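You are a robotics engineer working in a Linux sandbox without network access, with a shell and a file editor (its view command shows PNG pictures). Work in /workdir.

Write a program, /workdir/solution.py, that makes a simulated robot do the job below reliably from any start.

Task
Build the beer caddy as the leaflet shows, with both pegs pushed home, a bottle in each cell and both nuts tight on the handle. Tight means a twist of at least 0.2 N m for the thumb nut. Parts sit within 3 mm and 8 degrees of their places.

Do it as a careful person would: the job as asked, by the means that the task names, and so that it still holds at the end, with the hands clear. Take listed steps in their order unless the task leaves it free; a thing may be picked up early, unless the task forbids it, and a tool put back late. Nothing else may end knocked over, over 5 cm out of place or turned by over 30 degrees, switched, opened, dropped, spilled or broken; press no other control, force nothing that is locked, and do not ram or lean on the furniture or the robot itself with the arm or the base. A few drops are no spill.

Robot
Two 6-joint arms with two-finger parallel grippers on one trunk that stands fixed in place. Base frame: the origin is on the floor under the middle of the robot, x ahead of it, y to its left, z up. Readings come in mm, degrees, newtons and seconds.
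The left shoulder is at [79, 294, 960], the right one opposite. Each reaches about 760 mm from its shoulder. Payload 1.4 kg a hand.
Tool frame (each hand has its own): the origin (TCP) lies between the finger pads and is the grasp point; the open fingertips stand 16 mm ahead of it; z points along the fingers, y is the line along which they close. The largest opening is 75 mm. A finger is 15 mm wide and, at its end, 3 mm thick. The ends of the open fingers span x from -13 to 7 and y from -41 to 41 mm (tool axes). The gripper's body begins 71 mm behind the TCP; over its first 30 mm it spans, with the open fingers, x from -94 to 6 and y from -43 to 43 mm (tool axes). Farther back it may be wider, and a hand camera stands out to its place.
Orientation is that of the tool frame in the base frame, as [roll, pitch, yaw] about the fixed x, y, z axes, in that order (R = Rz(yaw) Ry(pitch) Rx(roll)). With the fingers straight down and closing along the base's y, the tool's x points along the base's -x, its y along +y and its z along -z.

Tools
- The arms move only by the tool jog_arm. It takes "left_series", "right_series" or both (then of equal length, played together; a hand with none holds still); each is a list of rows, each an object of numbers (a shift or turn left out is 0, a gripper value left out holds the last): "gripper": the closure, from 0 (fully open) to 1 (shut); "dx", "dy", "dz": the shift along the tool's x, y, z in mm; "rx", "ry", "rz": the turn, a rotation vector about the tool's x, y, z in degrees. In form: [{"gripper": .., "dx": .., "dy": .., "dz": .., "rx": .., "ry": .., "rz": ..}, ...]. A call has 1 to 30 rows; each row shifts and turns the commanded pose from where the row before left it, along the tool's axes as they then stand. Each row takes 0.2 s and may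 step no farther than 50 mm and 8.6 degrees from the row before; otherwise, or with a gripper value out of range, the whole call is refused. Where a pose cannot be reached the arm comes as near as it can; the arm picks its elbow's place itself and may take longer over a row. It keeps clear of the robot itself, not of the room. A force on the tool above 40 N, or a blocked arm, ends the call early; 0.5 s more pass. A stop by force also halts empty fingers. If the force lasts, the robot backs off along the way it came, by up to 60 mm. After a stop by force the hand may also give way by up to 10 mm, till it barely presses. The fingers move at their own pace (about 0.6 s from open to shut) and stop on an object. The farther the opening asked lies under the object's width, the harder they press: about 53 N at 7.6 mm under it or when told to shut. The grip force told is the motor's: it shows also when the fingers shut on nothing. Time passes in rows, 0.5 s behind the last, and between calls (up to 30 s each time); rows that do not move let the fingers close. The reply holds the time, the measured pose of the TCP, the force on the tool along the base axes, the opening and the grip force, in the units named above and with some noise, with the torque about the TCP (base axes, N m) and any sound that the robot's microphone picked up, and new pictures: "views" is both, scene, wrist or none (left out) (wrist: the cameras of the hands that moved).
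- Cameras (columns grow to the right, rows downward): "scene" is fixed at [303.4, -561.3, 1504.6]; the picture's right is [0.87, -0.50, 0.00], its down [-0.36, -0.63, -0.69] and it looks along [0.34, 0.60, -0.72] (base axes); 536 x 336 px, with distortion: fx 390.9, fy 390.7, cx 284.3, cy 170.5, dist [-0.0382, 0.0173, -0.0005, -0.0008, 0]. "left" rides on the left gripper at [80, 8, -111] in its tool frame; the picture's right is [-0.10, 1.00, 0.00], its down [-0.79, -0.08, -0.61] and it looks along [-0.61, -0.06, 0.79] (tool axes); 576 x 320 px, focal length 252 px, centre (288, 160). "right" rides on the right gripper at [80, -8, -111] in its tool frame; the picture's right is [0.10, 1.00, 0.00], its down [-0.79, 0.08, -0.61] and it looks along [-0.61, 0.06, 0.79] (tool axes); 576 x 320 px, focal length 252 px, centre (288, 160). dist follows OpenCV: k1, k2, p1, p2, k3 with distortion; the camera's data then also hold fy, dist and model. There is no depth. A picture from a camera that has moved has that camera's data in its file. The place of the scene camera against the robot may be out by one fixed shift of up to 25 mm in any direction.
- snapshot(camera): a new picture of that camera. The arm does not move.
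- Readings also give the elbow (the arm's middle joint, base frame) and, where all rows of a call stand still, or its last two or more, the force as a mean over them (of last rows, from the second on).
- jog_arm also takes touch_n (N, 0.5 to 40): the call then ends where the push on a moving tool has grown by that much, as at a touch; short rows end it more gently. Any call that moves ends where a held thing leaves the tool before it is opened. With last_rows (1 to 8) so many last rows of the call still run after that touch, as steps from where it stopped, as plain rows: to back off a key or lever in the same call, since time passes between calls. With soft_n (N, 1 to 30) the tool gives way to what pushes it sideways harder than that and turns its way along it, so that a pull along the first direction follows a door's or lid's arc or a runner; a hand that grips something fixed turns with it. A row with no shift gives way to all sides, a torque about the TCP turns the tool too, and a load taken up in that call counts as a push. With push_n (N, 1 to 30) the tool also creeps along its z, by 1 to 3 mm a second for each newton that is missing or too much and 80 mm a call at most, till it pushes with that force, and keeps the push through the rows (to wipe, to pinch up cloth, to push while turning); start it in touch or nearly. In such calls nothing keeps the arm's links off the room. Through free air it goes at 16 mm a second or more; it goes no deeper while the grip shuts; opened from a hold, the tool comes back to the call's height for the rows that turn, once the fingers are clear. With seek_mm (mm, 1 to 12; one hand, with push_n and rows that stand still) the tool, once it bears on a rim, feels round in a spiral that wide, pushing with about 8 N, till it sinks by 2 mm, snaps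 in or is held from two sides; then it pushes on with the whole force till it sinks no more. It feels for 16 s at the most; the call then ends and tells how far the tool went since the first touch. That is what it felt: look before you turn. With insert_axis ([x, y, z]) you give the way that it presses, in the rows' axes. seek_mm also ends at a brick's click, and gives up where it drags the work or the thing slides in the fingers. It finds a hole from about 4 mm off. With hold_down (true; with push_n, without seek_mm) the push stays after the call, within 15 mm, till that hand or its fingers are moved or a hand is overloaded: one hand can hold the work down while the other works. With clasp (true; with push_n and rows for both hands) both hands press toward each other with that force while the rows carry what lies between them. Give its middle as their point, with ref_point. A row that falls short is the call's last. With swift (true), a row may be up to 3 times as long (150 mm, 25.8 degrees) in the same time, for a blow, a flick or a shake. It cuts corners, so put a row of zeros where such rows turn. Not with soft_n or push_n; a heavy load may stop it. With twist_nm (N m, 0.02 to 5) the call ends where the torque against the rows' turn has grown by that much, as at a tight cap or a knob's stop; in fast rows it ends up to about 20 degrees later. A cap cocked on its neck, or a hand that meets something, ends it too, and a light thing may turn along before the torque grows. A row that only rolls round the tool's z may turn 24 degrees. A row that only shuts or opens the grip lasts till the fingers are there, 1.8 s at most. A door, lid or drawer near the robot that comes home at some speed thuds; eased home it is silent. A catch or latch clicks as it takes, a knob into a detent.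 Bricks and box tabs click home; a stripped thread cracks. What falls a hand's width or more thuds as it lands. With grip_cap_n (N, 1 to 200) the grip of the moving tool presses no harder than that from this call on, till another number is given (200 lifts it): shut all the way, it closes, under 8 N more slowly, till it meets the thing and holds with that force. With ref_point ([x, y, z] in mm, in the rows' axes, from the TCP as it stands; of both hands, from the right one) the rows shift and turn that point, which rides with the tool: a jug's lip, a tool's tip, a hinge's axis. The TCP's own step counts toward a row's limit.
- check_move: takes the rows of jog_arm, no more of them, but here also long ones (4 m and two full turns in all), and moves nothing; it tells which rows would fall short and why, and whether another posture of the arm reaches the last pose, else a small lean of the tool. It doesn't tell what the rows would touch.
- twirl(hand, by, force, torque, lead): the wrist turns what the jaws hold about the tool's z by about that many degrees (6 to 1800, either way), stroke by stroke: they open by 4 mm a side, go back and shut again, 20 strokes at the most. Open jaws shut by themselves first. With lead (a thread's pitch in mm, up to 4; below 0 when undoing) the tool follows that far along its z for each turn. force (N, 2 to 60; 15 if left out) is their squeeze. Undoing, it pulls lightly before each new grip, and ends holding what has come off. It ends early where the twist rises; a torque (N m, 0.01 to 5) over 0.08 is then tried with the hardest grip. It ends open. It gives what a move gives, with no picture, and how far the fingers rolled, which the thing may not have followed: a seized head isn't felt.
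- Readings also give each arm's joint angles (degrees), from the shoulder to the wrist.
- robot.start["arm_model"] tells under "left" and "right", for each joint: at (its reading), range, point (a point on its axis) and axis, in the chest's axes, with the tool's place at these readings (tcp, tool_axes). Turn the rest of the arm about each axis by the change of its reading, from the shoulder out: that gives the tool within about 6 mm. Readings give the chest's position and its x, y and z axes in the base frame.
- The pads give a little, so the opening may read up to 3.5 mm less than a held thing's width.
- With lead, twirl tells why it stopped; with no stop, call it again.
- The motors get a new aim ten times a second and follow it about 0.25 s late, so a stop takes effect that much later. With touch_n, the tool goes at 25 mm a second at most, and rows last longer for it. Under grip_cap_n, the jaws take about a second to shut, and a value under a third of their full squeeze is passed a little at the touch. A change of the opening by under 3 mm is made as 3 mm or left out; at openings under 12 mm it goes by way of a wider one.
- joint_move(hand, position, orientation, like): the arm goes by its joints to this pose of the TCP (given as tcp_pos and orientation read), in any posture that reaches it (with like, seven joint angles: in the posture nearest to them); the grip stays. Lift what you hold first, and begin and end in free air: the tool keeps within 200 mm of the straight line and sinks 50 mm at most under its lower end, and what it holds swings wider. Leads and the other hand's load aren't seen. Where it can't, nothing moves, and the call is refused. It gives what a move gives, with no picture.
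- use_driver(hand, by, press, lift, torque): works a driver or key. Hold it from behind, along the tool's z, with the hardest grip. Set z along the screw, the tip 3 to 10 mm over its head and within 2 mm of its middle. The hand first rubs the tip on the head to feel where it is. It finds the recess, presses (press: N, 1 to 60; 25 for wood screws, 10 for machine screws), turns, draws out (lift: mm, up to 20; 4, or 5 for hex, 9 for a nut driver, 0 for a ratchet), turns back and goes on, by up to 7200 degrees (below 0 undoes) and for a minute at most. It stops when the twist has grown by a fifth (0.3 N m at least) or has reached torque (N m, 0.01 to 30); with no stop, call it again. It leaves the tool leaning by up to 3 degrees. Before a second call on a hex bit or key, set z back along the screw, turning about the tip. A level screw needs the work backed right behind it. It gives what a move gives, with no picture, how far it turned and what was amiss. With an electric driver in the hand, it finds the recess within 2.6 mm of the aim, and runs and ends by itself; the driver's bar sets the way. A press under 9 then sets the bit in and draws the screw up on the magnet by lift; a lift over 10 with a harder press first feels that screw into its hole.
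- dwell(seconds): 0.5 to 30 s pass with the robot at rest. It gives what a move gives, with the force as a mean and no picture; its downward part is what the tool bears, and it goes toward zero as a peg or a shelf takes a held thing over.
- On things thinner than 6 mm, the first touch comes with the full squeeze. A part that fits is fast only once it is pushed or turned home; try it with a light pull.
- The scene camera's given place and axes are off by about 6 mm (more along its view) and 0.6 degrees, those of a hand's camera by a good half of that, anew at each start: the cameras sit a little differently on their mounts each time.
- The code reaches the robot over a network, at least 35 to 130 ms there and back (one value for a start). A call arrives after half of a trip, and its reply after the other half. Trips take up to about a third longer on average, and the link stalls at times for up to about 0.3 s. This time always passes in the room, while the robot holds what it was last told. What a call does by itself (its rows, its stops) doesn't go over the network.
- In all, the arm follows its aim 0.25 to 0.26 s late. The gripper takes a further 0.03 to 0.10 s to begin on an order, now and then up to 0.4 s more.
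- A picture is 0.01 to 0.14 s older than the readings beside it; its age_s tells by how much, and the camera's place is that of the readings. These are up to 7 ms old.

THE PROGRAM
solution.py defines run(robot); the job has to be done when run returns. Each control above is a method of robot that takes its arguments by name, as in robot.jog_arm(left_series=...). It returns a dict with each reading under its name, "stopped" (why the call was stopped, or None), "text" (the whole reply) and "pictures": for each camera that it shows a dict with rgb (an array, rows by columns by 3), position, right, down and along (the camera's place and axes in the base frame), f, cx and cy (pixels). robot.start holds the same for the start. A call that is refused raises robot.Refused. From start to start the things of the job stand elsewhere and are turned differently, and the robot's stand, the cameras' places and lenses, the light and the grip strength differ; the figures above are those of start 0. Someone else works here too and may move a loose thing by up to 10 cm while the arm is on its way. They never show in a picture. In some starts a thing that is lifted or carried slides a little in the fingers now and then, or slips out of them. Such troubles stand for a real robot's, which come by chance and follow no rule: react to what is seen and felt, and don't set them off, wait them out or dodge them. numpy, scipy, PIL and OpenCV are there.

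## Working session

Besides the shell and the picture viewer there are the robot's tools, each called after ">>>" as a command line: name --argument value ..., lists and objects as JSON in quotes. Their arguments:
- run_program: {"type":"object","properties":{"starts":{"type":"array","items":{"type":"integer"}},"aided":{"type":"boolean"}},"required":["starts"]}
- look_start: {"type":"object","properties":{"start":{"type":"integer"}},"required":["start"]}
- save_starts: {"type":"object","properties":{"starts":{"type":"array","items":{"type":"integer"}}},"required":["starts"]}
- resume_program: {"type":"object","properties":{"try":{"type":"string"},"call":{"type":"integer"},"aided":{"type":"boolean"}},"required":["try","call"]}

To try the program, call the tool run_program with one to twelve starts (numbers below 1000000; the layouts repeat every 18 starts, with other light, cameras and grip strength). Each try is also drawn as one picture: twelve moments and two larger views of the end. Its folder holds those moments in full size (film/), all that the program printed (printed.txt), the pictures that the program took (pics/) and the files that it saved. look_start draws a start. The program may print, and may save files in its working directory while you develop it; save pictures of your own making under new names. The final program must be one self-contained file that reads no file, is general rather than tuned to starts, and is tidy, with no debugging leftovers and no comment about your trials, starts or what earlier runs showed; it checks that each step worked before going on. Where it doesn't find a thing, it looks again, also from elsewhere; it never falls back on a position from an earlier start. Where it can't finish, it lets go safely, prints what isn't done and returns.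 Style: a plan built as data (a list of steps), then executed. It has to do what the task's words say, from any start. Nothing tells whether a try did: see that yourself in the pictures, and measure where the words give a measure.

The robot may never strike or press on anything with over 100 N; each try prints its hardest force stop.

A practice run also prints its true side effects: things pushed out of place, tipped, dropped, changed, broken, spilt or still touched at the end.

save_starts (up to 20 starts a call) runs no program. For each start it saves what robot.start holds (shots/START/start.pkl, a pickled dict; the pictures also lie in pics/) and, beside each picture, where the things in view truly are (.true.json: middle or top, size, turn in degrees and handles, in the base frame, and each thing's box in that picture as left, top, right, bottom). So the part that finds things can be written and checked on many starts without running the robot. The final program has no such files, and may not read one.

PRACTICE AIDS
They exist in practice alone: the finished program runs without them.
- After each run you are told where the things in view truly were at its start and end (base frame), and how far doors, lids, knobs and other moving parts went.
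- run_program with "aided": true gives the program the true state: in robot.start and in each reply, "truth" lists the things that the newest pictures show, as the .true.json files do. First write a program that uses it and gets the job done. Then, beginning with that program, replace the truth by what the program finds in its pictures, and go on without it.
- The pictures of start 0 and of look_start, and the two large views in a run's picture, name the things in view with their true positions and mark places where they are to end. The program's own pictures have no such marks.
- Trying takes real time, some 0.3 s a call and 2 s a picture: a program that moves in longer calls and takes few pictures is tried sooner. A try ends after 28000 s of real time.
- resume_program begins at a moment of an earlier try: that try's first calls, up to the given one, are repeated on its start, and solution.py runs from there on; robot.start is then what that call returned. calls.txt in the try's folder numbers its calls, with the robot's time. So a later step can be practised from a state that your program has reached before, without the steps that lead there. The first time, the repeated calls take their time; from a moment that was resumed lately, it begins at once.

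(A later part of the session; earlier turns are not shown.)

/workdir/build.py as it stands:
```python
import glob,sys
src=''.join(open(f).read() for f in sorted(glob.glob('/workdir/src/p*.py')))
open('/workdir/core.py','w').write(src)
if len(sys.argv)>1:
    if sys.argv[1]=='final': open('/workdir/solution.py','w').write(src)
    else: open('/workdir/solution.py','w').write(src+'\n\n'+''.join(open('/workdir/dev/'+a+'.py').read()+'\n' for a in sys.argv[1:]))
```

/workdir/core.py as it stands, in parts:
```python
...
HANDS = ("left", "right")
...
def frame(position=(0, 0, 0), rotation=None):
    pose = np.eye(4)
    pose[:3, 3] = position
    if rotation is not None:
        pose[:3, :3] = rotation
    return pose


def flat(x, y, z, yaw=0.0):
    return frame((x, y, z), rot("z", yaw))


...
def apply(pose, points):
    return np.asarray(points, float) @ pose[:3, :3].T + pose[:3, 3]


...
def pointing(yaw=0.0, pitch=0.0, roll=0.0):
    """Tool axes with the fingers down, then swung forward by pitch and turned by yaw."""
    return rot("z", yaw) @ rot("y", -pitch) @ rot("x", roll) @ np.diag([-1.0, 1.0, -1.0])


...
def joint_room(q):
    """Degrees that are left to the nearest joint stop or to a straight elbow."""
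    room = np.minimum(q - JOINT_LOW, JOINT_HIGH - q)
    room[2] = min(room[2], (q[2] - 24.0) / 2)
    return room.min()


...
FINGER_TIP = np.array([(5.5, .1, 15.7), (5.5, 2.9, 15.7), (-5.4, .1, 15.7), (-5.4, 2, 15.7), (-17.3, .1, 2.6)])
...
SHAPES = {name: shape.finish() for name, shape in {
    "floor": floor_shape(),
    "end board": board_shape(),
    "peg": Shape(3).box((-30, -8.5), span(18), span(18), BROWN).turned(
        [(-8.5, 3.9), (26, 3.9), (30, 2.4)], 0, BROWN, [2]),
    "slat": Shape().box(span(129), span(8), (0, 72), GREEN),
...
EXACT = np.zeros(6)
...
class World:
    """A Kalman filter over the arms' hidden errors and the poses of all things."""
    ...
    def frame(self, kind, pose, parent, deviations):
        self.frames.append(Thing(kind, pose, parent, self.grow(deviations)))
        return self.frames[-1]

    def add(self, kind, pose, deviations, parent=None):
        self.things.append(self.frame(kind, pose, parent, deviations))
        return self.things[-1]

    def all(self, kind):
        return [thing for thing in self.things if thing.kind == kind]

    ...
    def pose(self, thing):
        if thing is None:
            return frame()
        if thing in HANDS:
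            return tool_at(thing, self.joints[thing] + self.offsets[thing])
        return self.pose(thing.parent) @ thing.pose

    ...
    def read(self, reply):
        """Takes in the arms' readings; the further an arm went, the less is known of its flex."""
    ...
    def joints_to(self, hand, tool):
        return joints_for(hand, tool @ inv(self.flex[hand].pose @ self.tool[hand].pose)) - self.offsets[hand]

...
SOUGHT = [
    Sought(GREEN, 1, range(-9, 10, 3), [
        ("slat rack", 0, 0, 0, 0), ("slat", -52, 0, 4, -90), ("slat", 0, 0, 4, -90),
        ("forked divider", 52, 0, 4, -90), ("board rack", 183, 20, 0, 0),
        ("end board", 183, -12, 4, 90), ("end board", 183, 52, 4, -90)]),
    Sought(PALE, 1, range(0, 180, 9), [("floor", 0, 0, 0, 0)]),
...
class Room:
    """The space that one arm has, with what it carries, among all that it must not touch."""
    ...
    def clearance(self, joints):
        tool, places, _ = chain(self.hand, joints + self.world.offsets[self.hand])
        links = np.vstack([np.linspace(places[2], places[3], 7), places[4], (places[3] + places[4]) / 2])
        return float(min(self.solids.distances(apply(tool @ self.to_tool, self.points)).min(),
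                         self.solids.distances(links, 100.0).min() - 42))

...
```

```bash
cd /workdir && cat > t8.py <<'EOF'
from tr import *
import sys
def pinch(x,y,tip_z,yaw,pitch):
    turn=pointing(yaw,pitch); place=np.array([x,y,0])-9*turn[:,2]
    place[2]=tip_z-(FINGER_TIP@turn.T)[:,2].min()
    return frame(place,turn)
def mkworld(X0,Y0):
    r=pickle.load(open('shots/0/start.pkl','rb')); w=World(); w.read(r)
    w.bench=flat(X0-183,Y0+50,740)
    for k,*p in SOUGHT[0].members: w.add(k,w.bench@flat(*p),EXACT)
    for k,*p in SOUGHT[2].members: w.add(k,flat(X0-180,Y0-475,740)@flat(*p),EXACT)
    return w
def val(w,room,tools):
    v=99
    for T in tools:
        q=w.joints_to(room.hand,T); v=min(v,joint_room(q))
        if v<0: return v
    for T in tools: v=min(v,room.clearance(w.joints_to(room.hand,T)))
    return v
def up(z): return frame((0,0,z))
def analyse(w,F):
    out=[]; B=[(SHAPES['floor'],F)]; bs=w.all('end board')
    S=[F@flat(-66,0,4,0),F@flat(66,0,4,180)]
    def best(hands,opening,cands,ignore,B,bench=True):
        b=(-99,None)
        for h in hands:
            room=Room(w,h,opening,ignore=ignore,extra=B,alone=True,bench=bench)
            for tag,tools in cands:
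                v=val(w,room,tools)
                if v>b[0]: b=(v,(h[0],tag))
        out.append(b)
    for s,t in zip(S,bs):
        best(['left'],24,[((y,p),[w.pose(t)@g,w.pose(t)@up(40)@g,s@g,s@up(45)@g]) for y in(90,270) for p in(40,55,70,85) for g in[pinch(0,0,172,y,p)]],bs,B)
    B+=[(SHAPES['end board'],s) for s in S]
    for e in(0,180):
        s=F@flat(0,0,0,e)@flat(-83.5,0,14)
        best(HANDS,30,[(p,[s@flat(-d,0,0)@g for d in(12,30,55)]) for p in(32,38,45) for g in[pinch(-21,0,-5,0,p)]],bs,B[1:],False)
    ig=bs+w.all('slat')
    for v in(-64.6,64.6):
        t=w.all('slat')[0]
        best(['left'],20,[((y,p,o,f),[w.pose(t)@g,s@g,s@up(100)@g]) for f in(0,180) for s in[F@flat(0,v,24,f)] for y in(0,180) for p,o in((0,44),(10,28),(20,12),(27,0)) for g in[pinch(-o*np.cos(np.radians(y)),0,58,y,p)]],ig,B)
    B+=[(SHAPES['slat'],F@flat(0,v,24)) for v in(-64.6,64.6)]; t=w.all('notched divider')[0]; ig=ig+[t]
    best(['right'],18,[((y,p,o,f),[w.pose(t)@g,s@g,s@up(95)@g]) for f in(90,270) for s in[F@flat(0,0,16,f)] for y in(0,180) for p in(0,10,20,30,40) for o in(-20,20) for g in[pinch(o,0,58,y,p)]],ig,B)
    t=w.all('forked divider')[0]; ig=ig+[t]
    best(['left'],18,[((y,p,o,f),[w.pose(t)@g,s@up(45)@g,s@up(90)@g]) for f in(0,180) for s in[F@flat(0,0,24,f)] for y in(0,180) for p,o in((0,44),(10,28),(20,12)) for g in[pinch(-o*np.cos(np.radians(y)),0,54,y,p)]],ig,B)
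    for u,v in((-31.5,-31.5),(31.5,-31.5),(-31.5,31.5),(31.5,31.5)):
        c=apply(F,[u,v,24])
        best(['right'],44,[((y,p),[flat(*c)@up(z)@pinch(0,0,150,y,p) for z in(0,90)]) for y in range(-15,76,15) for p in(60,)],ig,B)
    best(['left'],38,[((y,p),[F@up(z)@pinch(0,0,3,y,p) for z in(209,255)]) for y in(0,180) for p in(10,20,30,40,50)],ig,B)
    for u in(-66,66):
        c=apply(F,[u,0,228]); b=(0,None)
        for h in HANDS:
            for p in(25,35,45):
                n=sum(joint_room(w.joints_to(h,flat(*c)@up(16)@pinch(0,0,0,y,p)))>3 for y in range(-180,180,10))*10
                if n>b[0]: b=(n,(h[0],p))
        out.append(b)
    return out
if __name__=='__main__':
  print('board board peg peg slat slat notch fork bottle*4 handle nut nut')
  for X0,Y0 in((645,170),(645,320),(495,170),(495,320)):
    w=mkworld(X0,Y0); print(X0,Y0)
    for x in(400,440,480):
      if x<X0-215: continue
      for dy in(-240,-190,-150):
        for yaw in(90,105,120,135):
            F=flat(x,Y0+dy,740,yaw); o=analyse(w,F)
            print(x,Y0+dy,yaw,' '.join('%3d'%a for a,b in o),'***' if min(a for a,b in o)>3 else '')
EOF
python3 build.py; time OMP_NUM_THREADS=1 python3 t8.py
```

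```text
board board peg peg slat slat notch fork bottle*4 handle nut nut
645 170
440 -70 90  13  28   2  -3  -5   6  15  -2   3   4   5  15  17 160 140 
440 -70 105   5  28   0   7  -3   5  14   3   3   4  10  15  19 150 150 
440 -70 120  -5  12   0  22   3   3  14   3   4   4  15  15  19 150 150 
440 -70 135 -12  -4 -11  18   3   3  14   3   4   3  15  10  20 140 150 
440 -20 90  24  28  -1  -3  -5   6  15   5   3   4   5  15  19 150 140 
440 -20 105  12  28  -1  -3   3   6  14   5   3   4  10  15  21 150 150 
440 -20 120  -5  25   2  10   3   6  14   5   4   4  15  15  24 150 150 
440 -20 135 -11  -1  -8  20   3   6  14   5   4   3  15  10  26 140 150 
440 20 90  27  28  -1  -4  -4   8  15   5   3   4   5  15  19 140 150 
440 20 105  24  28   0  -4   3   8  14   5   3   4  10  15  24 140 150 
440 20 120   9  28   5   5   4   6  15   5   4   4  15  15  28 140 160 ***
440 20 135 -10   6  -6  16   6   6  14   5   4   3  15  10  28 130 160 
480 -70 90  14  33   2   7  -5   3  15  -5   3   4   5  15   6 150 120 
480 -70 105  13  27   9  -2  -5   3  15  -5   3   4  10  15  17 150 140 
480 -70 120  -5  18  -6   9  -5   3  14  -5   4   4  15  15  19 140 140 
480 -70 135  -9 -15 -11  22  -5   2  14  -5   4   3  15  10  19 130 140 
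480 -20 90  26  32  -1  -3  -5   6  15  -5   3   4   5  15  13 140 140 
480 -20 105  18  30  11  -3  -5   6  14   3   3   4  10  15  19 140 140 
480 -20 120   4  25  -5  -2  -5   3  14   3   4   4  15  15  19 140 140 
480 -20 135  -8  -5  -9  19   3   3  14   3   4   3  15  10  20 120 140 
480 20 90  27  28  -1  -4  -5   6  15   3   3   4   5  15  16 140 140 
480 20 105  23  28  16  -4  -5   6  14   4   3   4  10  15  19 130 150 
480 20 120   5  28  -5  -4   3   6  15   5   4   4  15  15  22 130 150 
480 20 135  -6   6  -7   5   3   6  14   5   4   3  15  10  24 110 150 
645 320
440 80 90  28  23   2  -3   3   8  15   8   3   4   5  15  19 140 160 
440 80 105  28  25   0   7   5   8  14   8   3   4  10  15  27 140 160 
440 80 120  19  25   0  22   6   8  15   8   4   4  15  15  28 140 160 
440 80 135  -3  17  -5  12   6   8  14   8   4   3  15  10  28 130 170 
440 130 90  28  22  -1  -3   3   8   9   8   3   4   5  15  18 150 160 
440 130 105  28  25  -1  -3   6   8  14   8   3   4   6  15  28 150 160 
440 130 120  28  25  -5  10   6   8  14   8   3   4  10  15  28 150 170 
440 130 135  12  25  -5  12   7   8  14   8   4   3  15  10  29 140 170 
440 170 90  28  21  -1  -4   5   8  -5   8   3   4   5  15  10 150 170 
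440 170 105  28  23   0  -4   6   8   7   8   3   4   5  15  24 150 170 
440 170 120  28  25  -5   5   7   8  14   8   2   4  10  15  28 140 170 
440 170 135  23  25  -5  15   8   8  14   8   3   3  13  10  30 150 180 
480 80 90  33  25   2   7  -3   8  15   5   3   4   5  15  18 140 150 
480 80 105  31  25   9  -2   3   8  14   5   3   4  10  15  20 120 150 
480 80 120  21  25  -5   9   3   7  15   5   3   4  15  15  26 110 160 
480 80 135  -5  21  -5  21   6   6  14   5   4   3  15  10  28 110 160 
480 130 90  28  25  -1  -3  -5   8   0   8   3   4   5  15  11 140 160 
480 130 105  35  25  11  -3   3   8  12   8   3   4   5  15  22 140 160 
480 130 120  23  28  -5  -2   3   8  15   8   2   4  10  15  27 130 160 
480 130 135  13  25  -5  19   6   8  14   8   3   3  15  10  28 120 160 
480 170 90  28  25  -1  -4  -3   8  -5   8   3   4   5  15   4 140 150 
480 170 105  38  25   5  -4   3   8  -5   8   3   3   5  15  20 140 150 
480 170 120  28  26  -5  -4   6   8   7   8   2   3  10  15  28 140 160 
480 170 135  19  25  -5   5   6   8  10   8   0   0  10  10  28 130 160 
495 170
400 -70 90  12  32   9   9  -2   6  15   5   3   4   4  12  19 160 150 
400 -70 105   5  32  -3  -3   3   6  15   5   3   4  10  13  22 160 150 
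400 -70 120  -6   8   0  -1   3   6  14   5   4   4  15  15  24 160 160 
400 -70 135 -15  -2  -8   5   5   3  14   5   4   3  15  10  25 160 160 
400 -20 90  27  36  11  -1   3   8  15   5   3   4   5  12  22 160 160 
400 -20 105  13  33  14  -3   3   8  14   5   3   4  10  13  27 150 150 
400 -20 120  -5  20   2  -2   6   6  14   5   4   4  15  15  28 150 150 
400 -20 135 -14   0  -1   0   6   6  14   5   4   3  15  10  28 150 160 
400 20 90  32  39  11  -1   3   8  15   8   3   4   5  15  25 160 160 
400 20 105  24  37  21  -4   6   8  14   8   3   4  10  15  28 150 160 
400 20 120   9  28   8  -4   6   8  14   8   4   4  15  15  28 140 160 
400 20 135 -14   5  -2  -2   6   8  14   8   4   3  15  10  28 140 170 
440 -70 90  13  34   9   9  -2   6  15  -2   3   4   5  15  17 160 140 
440 -70 105   5  30 -11  -2  -2   5  14   3   3   4  10  15  19 150 150 
440 -70 120  -5  12   0  -1   3   3  14   3   4   4  15  15  19 150 150 
440 -70 135 -12  -4 -11   7   3   3  14   3   4   3  15  10  20 140 150 
440 -20 90  24  39  22   9  -2   6  15   5   3   4   5  15  19 150 140 
440 -20 105  12  37  13  -2   3   6  14   5   3   4  10  15  21 150 150 
440 -20 120  -5  25   2  -3   3   6  14   5   4   4  15  15  24 150 150 
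440 -20 135 -11  -1  -8   0   3   6  14   5   4   3  15  10  26 140 150 
440 20 90  30  39  22   4  -2   8  15   5   3   4   5  15  19 140 150 
440 20 105  23  41  20  -2   3   8  14   5   3   4  10  15  24 140 150 
440 20 120   9  34   5  -3   4   6  15   5   4   4  15  15  28 140 160 
440 20 135 -10   6  -6  -2   6   6  14   5   4   3  15  10  28 130 160 
480 -70 90  14  32 -13   9  -2   3  15  -5   3   4   5  15   6 150 120 
480 -70 105  13  27 -11  11  -2   3  14  -5   3   4  10  15  17 150 140 
480 -70 120  -5  18  -6  -1  -2   3  14  -5   4   4  15  15  19 140 140 
480 -70 135  -9 -15 -11  -1  -2   2  14  -5   4   3  15  10  19 130 140 
480 -20 90  23  38  18   9  -2   6  15  -5   3   4   5  15  13 140 140 
480 -20 105  18  33  13  11  -2   6  14   3   3   4  10  15  19 140 140 
480 -20 120   4  25  -5  -1  -2   3  14   3   4   4  15  15  19 140 140 
480 -20 135  -8  -5  -9  -2   3   3  14   3   4   3  15  10  20 120 140 
480 20 90  27  39  22   4  -2   6  15   3   3   4   5  15  16 140 140 
480 20 105  23  38  16   4  -2   6  14   4   3   4  10  15  19 130 150 
480 20 120   5  31  -5  -2   3   6  15   5   4   4  15  15  22 130 150 
480 20 135  -6   6  -7  -2   3   6  14   5   4   3  15  10  24 110 150 
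495 320
400 80 90  32  36   9   9   6   8  13   8   3   4   5  15  23 150 160 ***
400 80 105  33  36  -3  -3   6   8  14   8   3   4  10  15  28 150 180 
400 80 120  23  34   9  -1   8   8  14   8   4   4  15  15  30 140 170 
400 80 135  -4  15  -5   4   8   8  14   8   4   3  15  10  31 140 170 
400 130 90  38  36  11  -1   8   8   3   8   3   4   5  15  19 160 170 
400 130 105  40  36  22  -3   8   8   3   8   3   4   7  15  28 150 180 
400 130 120  31  36   9  -2   8   8   6   8   3   4  10  15  30 150 170 
400 130 135  10  22  -5   6   8   8   8   8   4   3  15  10  33 150 180 
400 170 90  39  36  11  -1   8   8  -5   8   3   4   5  15  14 170 170 
400 170 105  37  36  22  -4   8   8   3   8   3   4   5  15  27 160 180 
400 170 120  36  36   3  -4   8   8   3   8   2   4  10  15  28 160 180 
400 170 135  21  31  -5  -2   8   8   3   8   3   3  14  10  33 160 180 
440 80 90  36  36   9   9   3   8   3   8   3   4   5  15  19 140 160 ***
440 80 105  30  36 -11  -2   5   8   9   8   3   4  10  15  27 140 160 
440 80 120  19  36   0  -3   6   8  11   8   4   4  15  15  28 140 160 
440 80 135  -3  17  -5   5   6   8  12   8   4   3  15  10  28 130 170 
440 130 90  41  36  22   9   3   8  -5   8   3   4   5  15  18 150 160 
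440 130 105  37  36  22  -2   6   8   3   8   3   4   6  15  28 150 160 
440 130 120  28  36  -5  -3   6   8   3   8   3   4  10  15  28 150 170 
440 130 135  12  28  -5  -2   7   8   3   8   4   3  15  10  29 140 170 
440 170 90  37  36  22   4   5   8  -5   8   3   4   5  15  10 150 170 
440 170 105  41  36  19  -2   6   8  -5   8   3   4   5  15  24 150 170 
440 170 120  33  36  -5  -3   7   8  -5   8   2   4  10  15  28 140 170 
440 170 135  23  34  -5  -2   8   8   3   8   3   3  13  10  30 150 180 
480 80 90  34  41 -13   9   0   8   3   5   3   4   5  15  18 140 150 
480 80 105  31  43 -11  11   3   8   3   5   3   4  10  15  20 120 150 
480 80 120  21  38  -5  -1   3   7   3   5   3   4  15  15  26 110 160 
480 80 135  -5  21  -5  -1   6   6   3   5   4   3  15  10  28 110 160 
480 130 90  40  41  18   9   0   8   0   8   3   4   5  15  11 140 160 
480 130 105  33  43  12  11   3   8  -5   8   3   4   5  15  22 140 160 
480 130 120  23  42  -5  -1   3   8   3   8   2   4  10  15  27 130 160 
480 130 135  13  33  -5  -2   6   8   3   8   3   3  15  10  28 120 160 
480 170 90  39  41  22   4   0   8  -5   8   3   4   5  15   4 140 150 
480 170 105  37  36   5   4   3   8  -5   8   3   3   5  15  20 140 150 
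480 170 120  29  45  -5  -2   6   8  -2   8   2   3  10  15  28 140 160 
480 170 135  19  35  -5  -2   6   8  -5   8   0   0  10  10  28 130 160 
real	0m20.876s
user	0m18.240s
sys	0m0.204s
```

```bash
cd /workdir; ls; wc -l src/*.py; cat build.py; cat src/p1_geometry.py
```

```text
__pycache__
an1.py
base0.py
build.py
cal1.pkl
cal1.py
cal2.pkl
cal2.py
cal3.py
cal_shapes.py
core.py
crop.py
dev
kin0.py
lay.py
mont.py
pics
runs
shots
solution.py
src
start0
t1.py
t2.py
t3.py
t4.py
t5.py
t6.py
t7.py
t8.py
tr.py
up.py
v
  171 src/p1_geometry.py
  198 src/p2_shapes.py
  207 src/p3_sight.py
  228 src/p4_world.py
  174 src/p5_finding.py
  193 src/p6_planning.py
   58 src/p7_motion.py
 1229 total
import glob,sys
src=''.join(open(f).read() for f in sorted(glob.glob('/workdir/src/p*.py')))
open('/workdir/core.py','w').write(src)
if len(sys.argv)>1:
    if sys.argv[1]=='final': open('/workdir/solution.py','w').write(src)
    else: open('/workdir/solution.py','w').write(src+'\n\n'+''.join(open('/workdir/dev/'+a+'.py').read()+'\n' for a in sys.argv[1:]))
import functools
import itertools
from collections import namedtuple

import cv2
import numpy as np
from scipy.spatial import ConvexHull
from scipy.spatial.transform import Rotation

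HANDS = ("left", "right")
BENCH_Z = 740.0
UP = np.array([0.0, 0.0, 1.0])


class Trouble(Exception):
    """A step did not work out; the message tells what was seen or felt."""


# ---------------------------------------------------------------- geometry (mm and degrees)

def rot(axis, degrees):
    c, s = np.cos(np.radians(degrees)), np.sin(np.radians(degrees))
    if axis == "x":
        return np.array([[1, 0, 0], [0, c, -s], [0, s, c]])
    if axis == "y":
        return np.array([[c, 0, s], [0, 1, 0], [-s, 0, c]])
    return np.array([[c, -s, 0], [s, c, 0], [0, 0, 1]])


def frame(position=(0, 0, 0), rotation=None):
    pose = np.eye(4)
    pose[:3, 3] = position
    if rotation is not None:
        pose[:3, :3] = rotation
    return pose


def flat(x, y, z, yaw=0.0):
    return frame((x, y, z), rot("z", yaw))


def inv(pose):
    return frame(-pose[:3, :3].T @ pose[:3, 3], pose[:3, :3].T)


def apply(pose, points):
    return np.asarray(points, float) @ pose[:3, :3].T + pose[:3, 3]


def shifted(pose, offset):
    return frame(pose[:3, 3] + offset, pose[:3, :3])


def from_rotvec(degrees):
    return cv2.Rodrigues(np.radians(np.asarray(degrees, float)))[0]


def to_rotvec(rotation):
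    return Rotation.from_matrix(rotation).as_rotvec(degrees=True)


def difference(a, b):
    """Shift and turn, along the base's axes, that lead from pose a to pose b."""
    return b[:3, 3] - a[:3, 3], to_rotvec(b[:3, :3] @ a[:3, :3].T)


def between(a, b, share):
    shift, turn = difference(a, b)
    return frame(a[:3, 3] + share * shift, from_rotvec(share * turn) @ a[:3, :3])


def turned_about(pose, point, turn):
    rotation = from_rotvec(turn)
    return frame(point + rotation @ (pose[:3, 3] - point), rotation @ pose[:3, :3])


def yaw_of(pose):
    return np.degrees(np.arctan2(pose[1, 0], pose[0, 0]))


def tilt_of(pose):
    return np.degrees(np.arccos(np.clip(pose[2, 2], -1, 1)))


def wrap(degrees, period=360.0):
    return (degrees + period / 2) % period - period / 2


def norm(vector):
    return float(np.linalg.norm(vector))


def unit(vectors):
    return vectors / np.maximum(np.linalg.norm(vectors, axis=-1, keepdims=True), 1e-9)


def pointing(yaw=0.0, pitch=0.0, roll=0.0):
    """Tool axes with the fingers down, then swung forward by pitch and turned by yaw."""
    return rot("z", yaw) @ rot("y", -pitch) @ rot("x", roll) @ np.diag([-1.0, 1.0, -1.0])


# ---------------------------------------------------------------- the arms' kinematics

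JOINT_LOW = np.array([-148.0, -88.0, 2.0, -88.0, 2.0, -118.0])
JOINT_HIGH = np.array([173.0, 118.0, 175.0, 88.0, 178.0, 118.0])
FLANGE_TO_TOOL = np.array([[0.0, 0.0, 1.0], [0.0, 1.0, 0.0], [-1.0, 0.0, 0.0]])
WRIST_TO_TCP = np.array([166.3, 0.0, -44.0])
UPPER_ARM, FOREARM, WRIST_LINK = 264.0, np.array([245.0, 0.0, 60.0]), 74.0


def side_of(hand):
    return 1.0 if hand == "left" else -1.0


def other(hand):
    return HANDS[hand == "left"]


def arm_base(hand):
    return np.array([60.0, 300.0 * side_of(hand), 960.0])


def chain(hand, q):
    """The tool's pose, and each joint's place and axis, at the joint angles q."""
    s = side_of(hand)
    r1 = rot("z", -s * q[0])
    r2 = r1 @ rot("y", q[1])
    r3 = r2 @ rot("y", q[2] - 90)
    r4 = r3 @ rot("y", q[3])
    r5 = r4 @ rot("z", s * (q[4] - 90))
    r6 = r5 @ rot("x", -s * q[5])
    base = arm_base(hand)
    shoulder = base + 20 * r1[:, 0]
    elbow = shoulder + UPPER_ARM * r2[:, 2]
    bend = elbow + r3 @ FOREARM
    wrist = bend + WRIST_LINK * r4[:, 0]
    tool = frame(wrist + r6 @ WRIST_TO_TCP, r6 @ FLANGE_TO_TOOL)
    places = np.array([base, shoulder, elbow, bend, wrist, wrist])
    axes = np.array([-s * UP, r1[:, 1], r1[:, 1], r1[:, 1], s * r4[:, 2], -s * r5[:, 0]])
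    return tool, places, axes


def tool_at(hand, q):
    return chain(hand, q)[0]


def joints_for(hand, tool):
    """Joint angles for a pose of the tool; beyond the reach, those of the straight arm."""
    s = side_of(hand)
    flange = tool[:3, :3] @ FLANGE_TO_TOOL.T
    wrist = tool[:3, 3] - flange @ WRIST_TO_TCP - arm_base(hand)
    swing = np.degrees(np.arctan2(wrist[1], wrist[0]))
    local = rot("z", -swing) @ flange
    side = np.degrees(np.arcsin(np.clip(local[1, 0], -1, 1)))
    dip = np.arctan2(-local[2, 0], local[0, 0])
    rest = (rot("y", np.degrees(dip)) @ rot("z", side)).T @ local
    roll = np.degrees(np.arctan2(rest[2, 1], rest[1, 1]))
    out = np.hypot(wrist[0], wrist[1]) - 20 - WRIST_LINK * np.cos(dip)
    up = wrist[2] + WRIST_LINK * np.sin(dip)
    a, b, d = UPPER_ARM, norm(FOREARM), max(np.hypot(out, up), 20.0)
    lean = np.arctan2(out, up) - np.arccos(np.clip((a * a + d * d - b * b) / (2 * a * d), -1, 1))
    elbow = np.arccos(np.clip((d * d - a * a - b * b) / (2 * a * b), -1, 1)) + np.arctan2(60, 245)
    q2, q3 = np.degrees(lean), np.degrees(elbow)
    return np.array([-s * swing, q2, q3, np.degrees(dip) - q2 - q3 + 90, 90 + s * side, -s * roll])


def joint_room(q):
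    """Degrees that are left to the nearest joint stop or to a straight elbow."""
    room = np.minimum(q - JOINT_LOW, JOINT_HIGH - q)
    room[2] = min(room[2], (q[2] - 24.0) / 2)
    return room.min()
```

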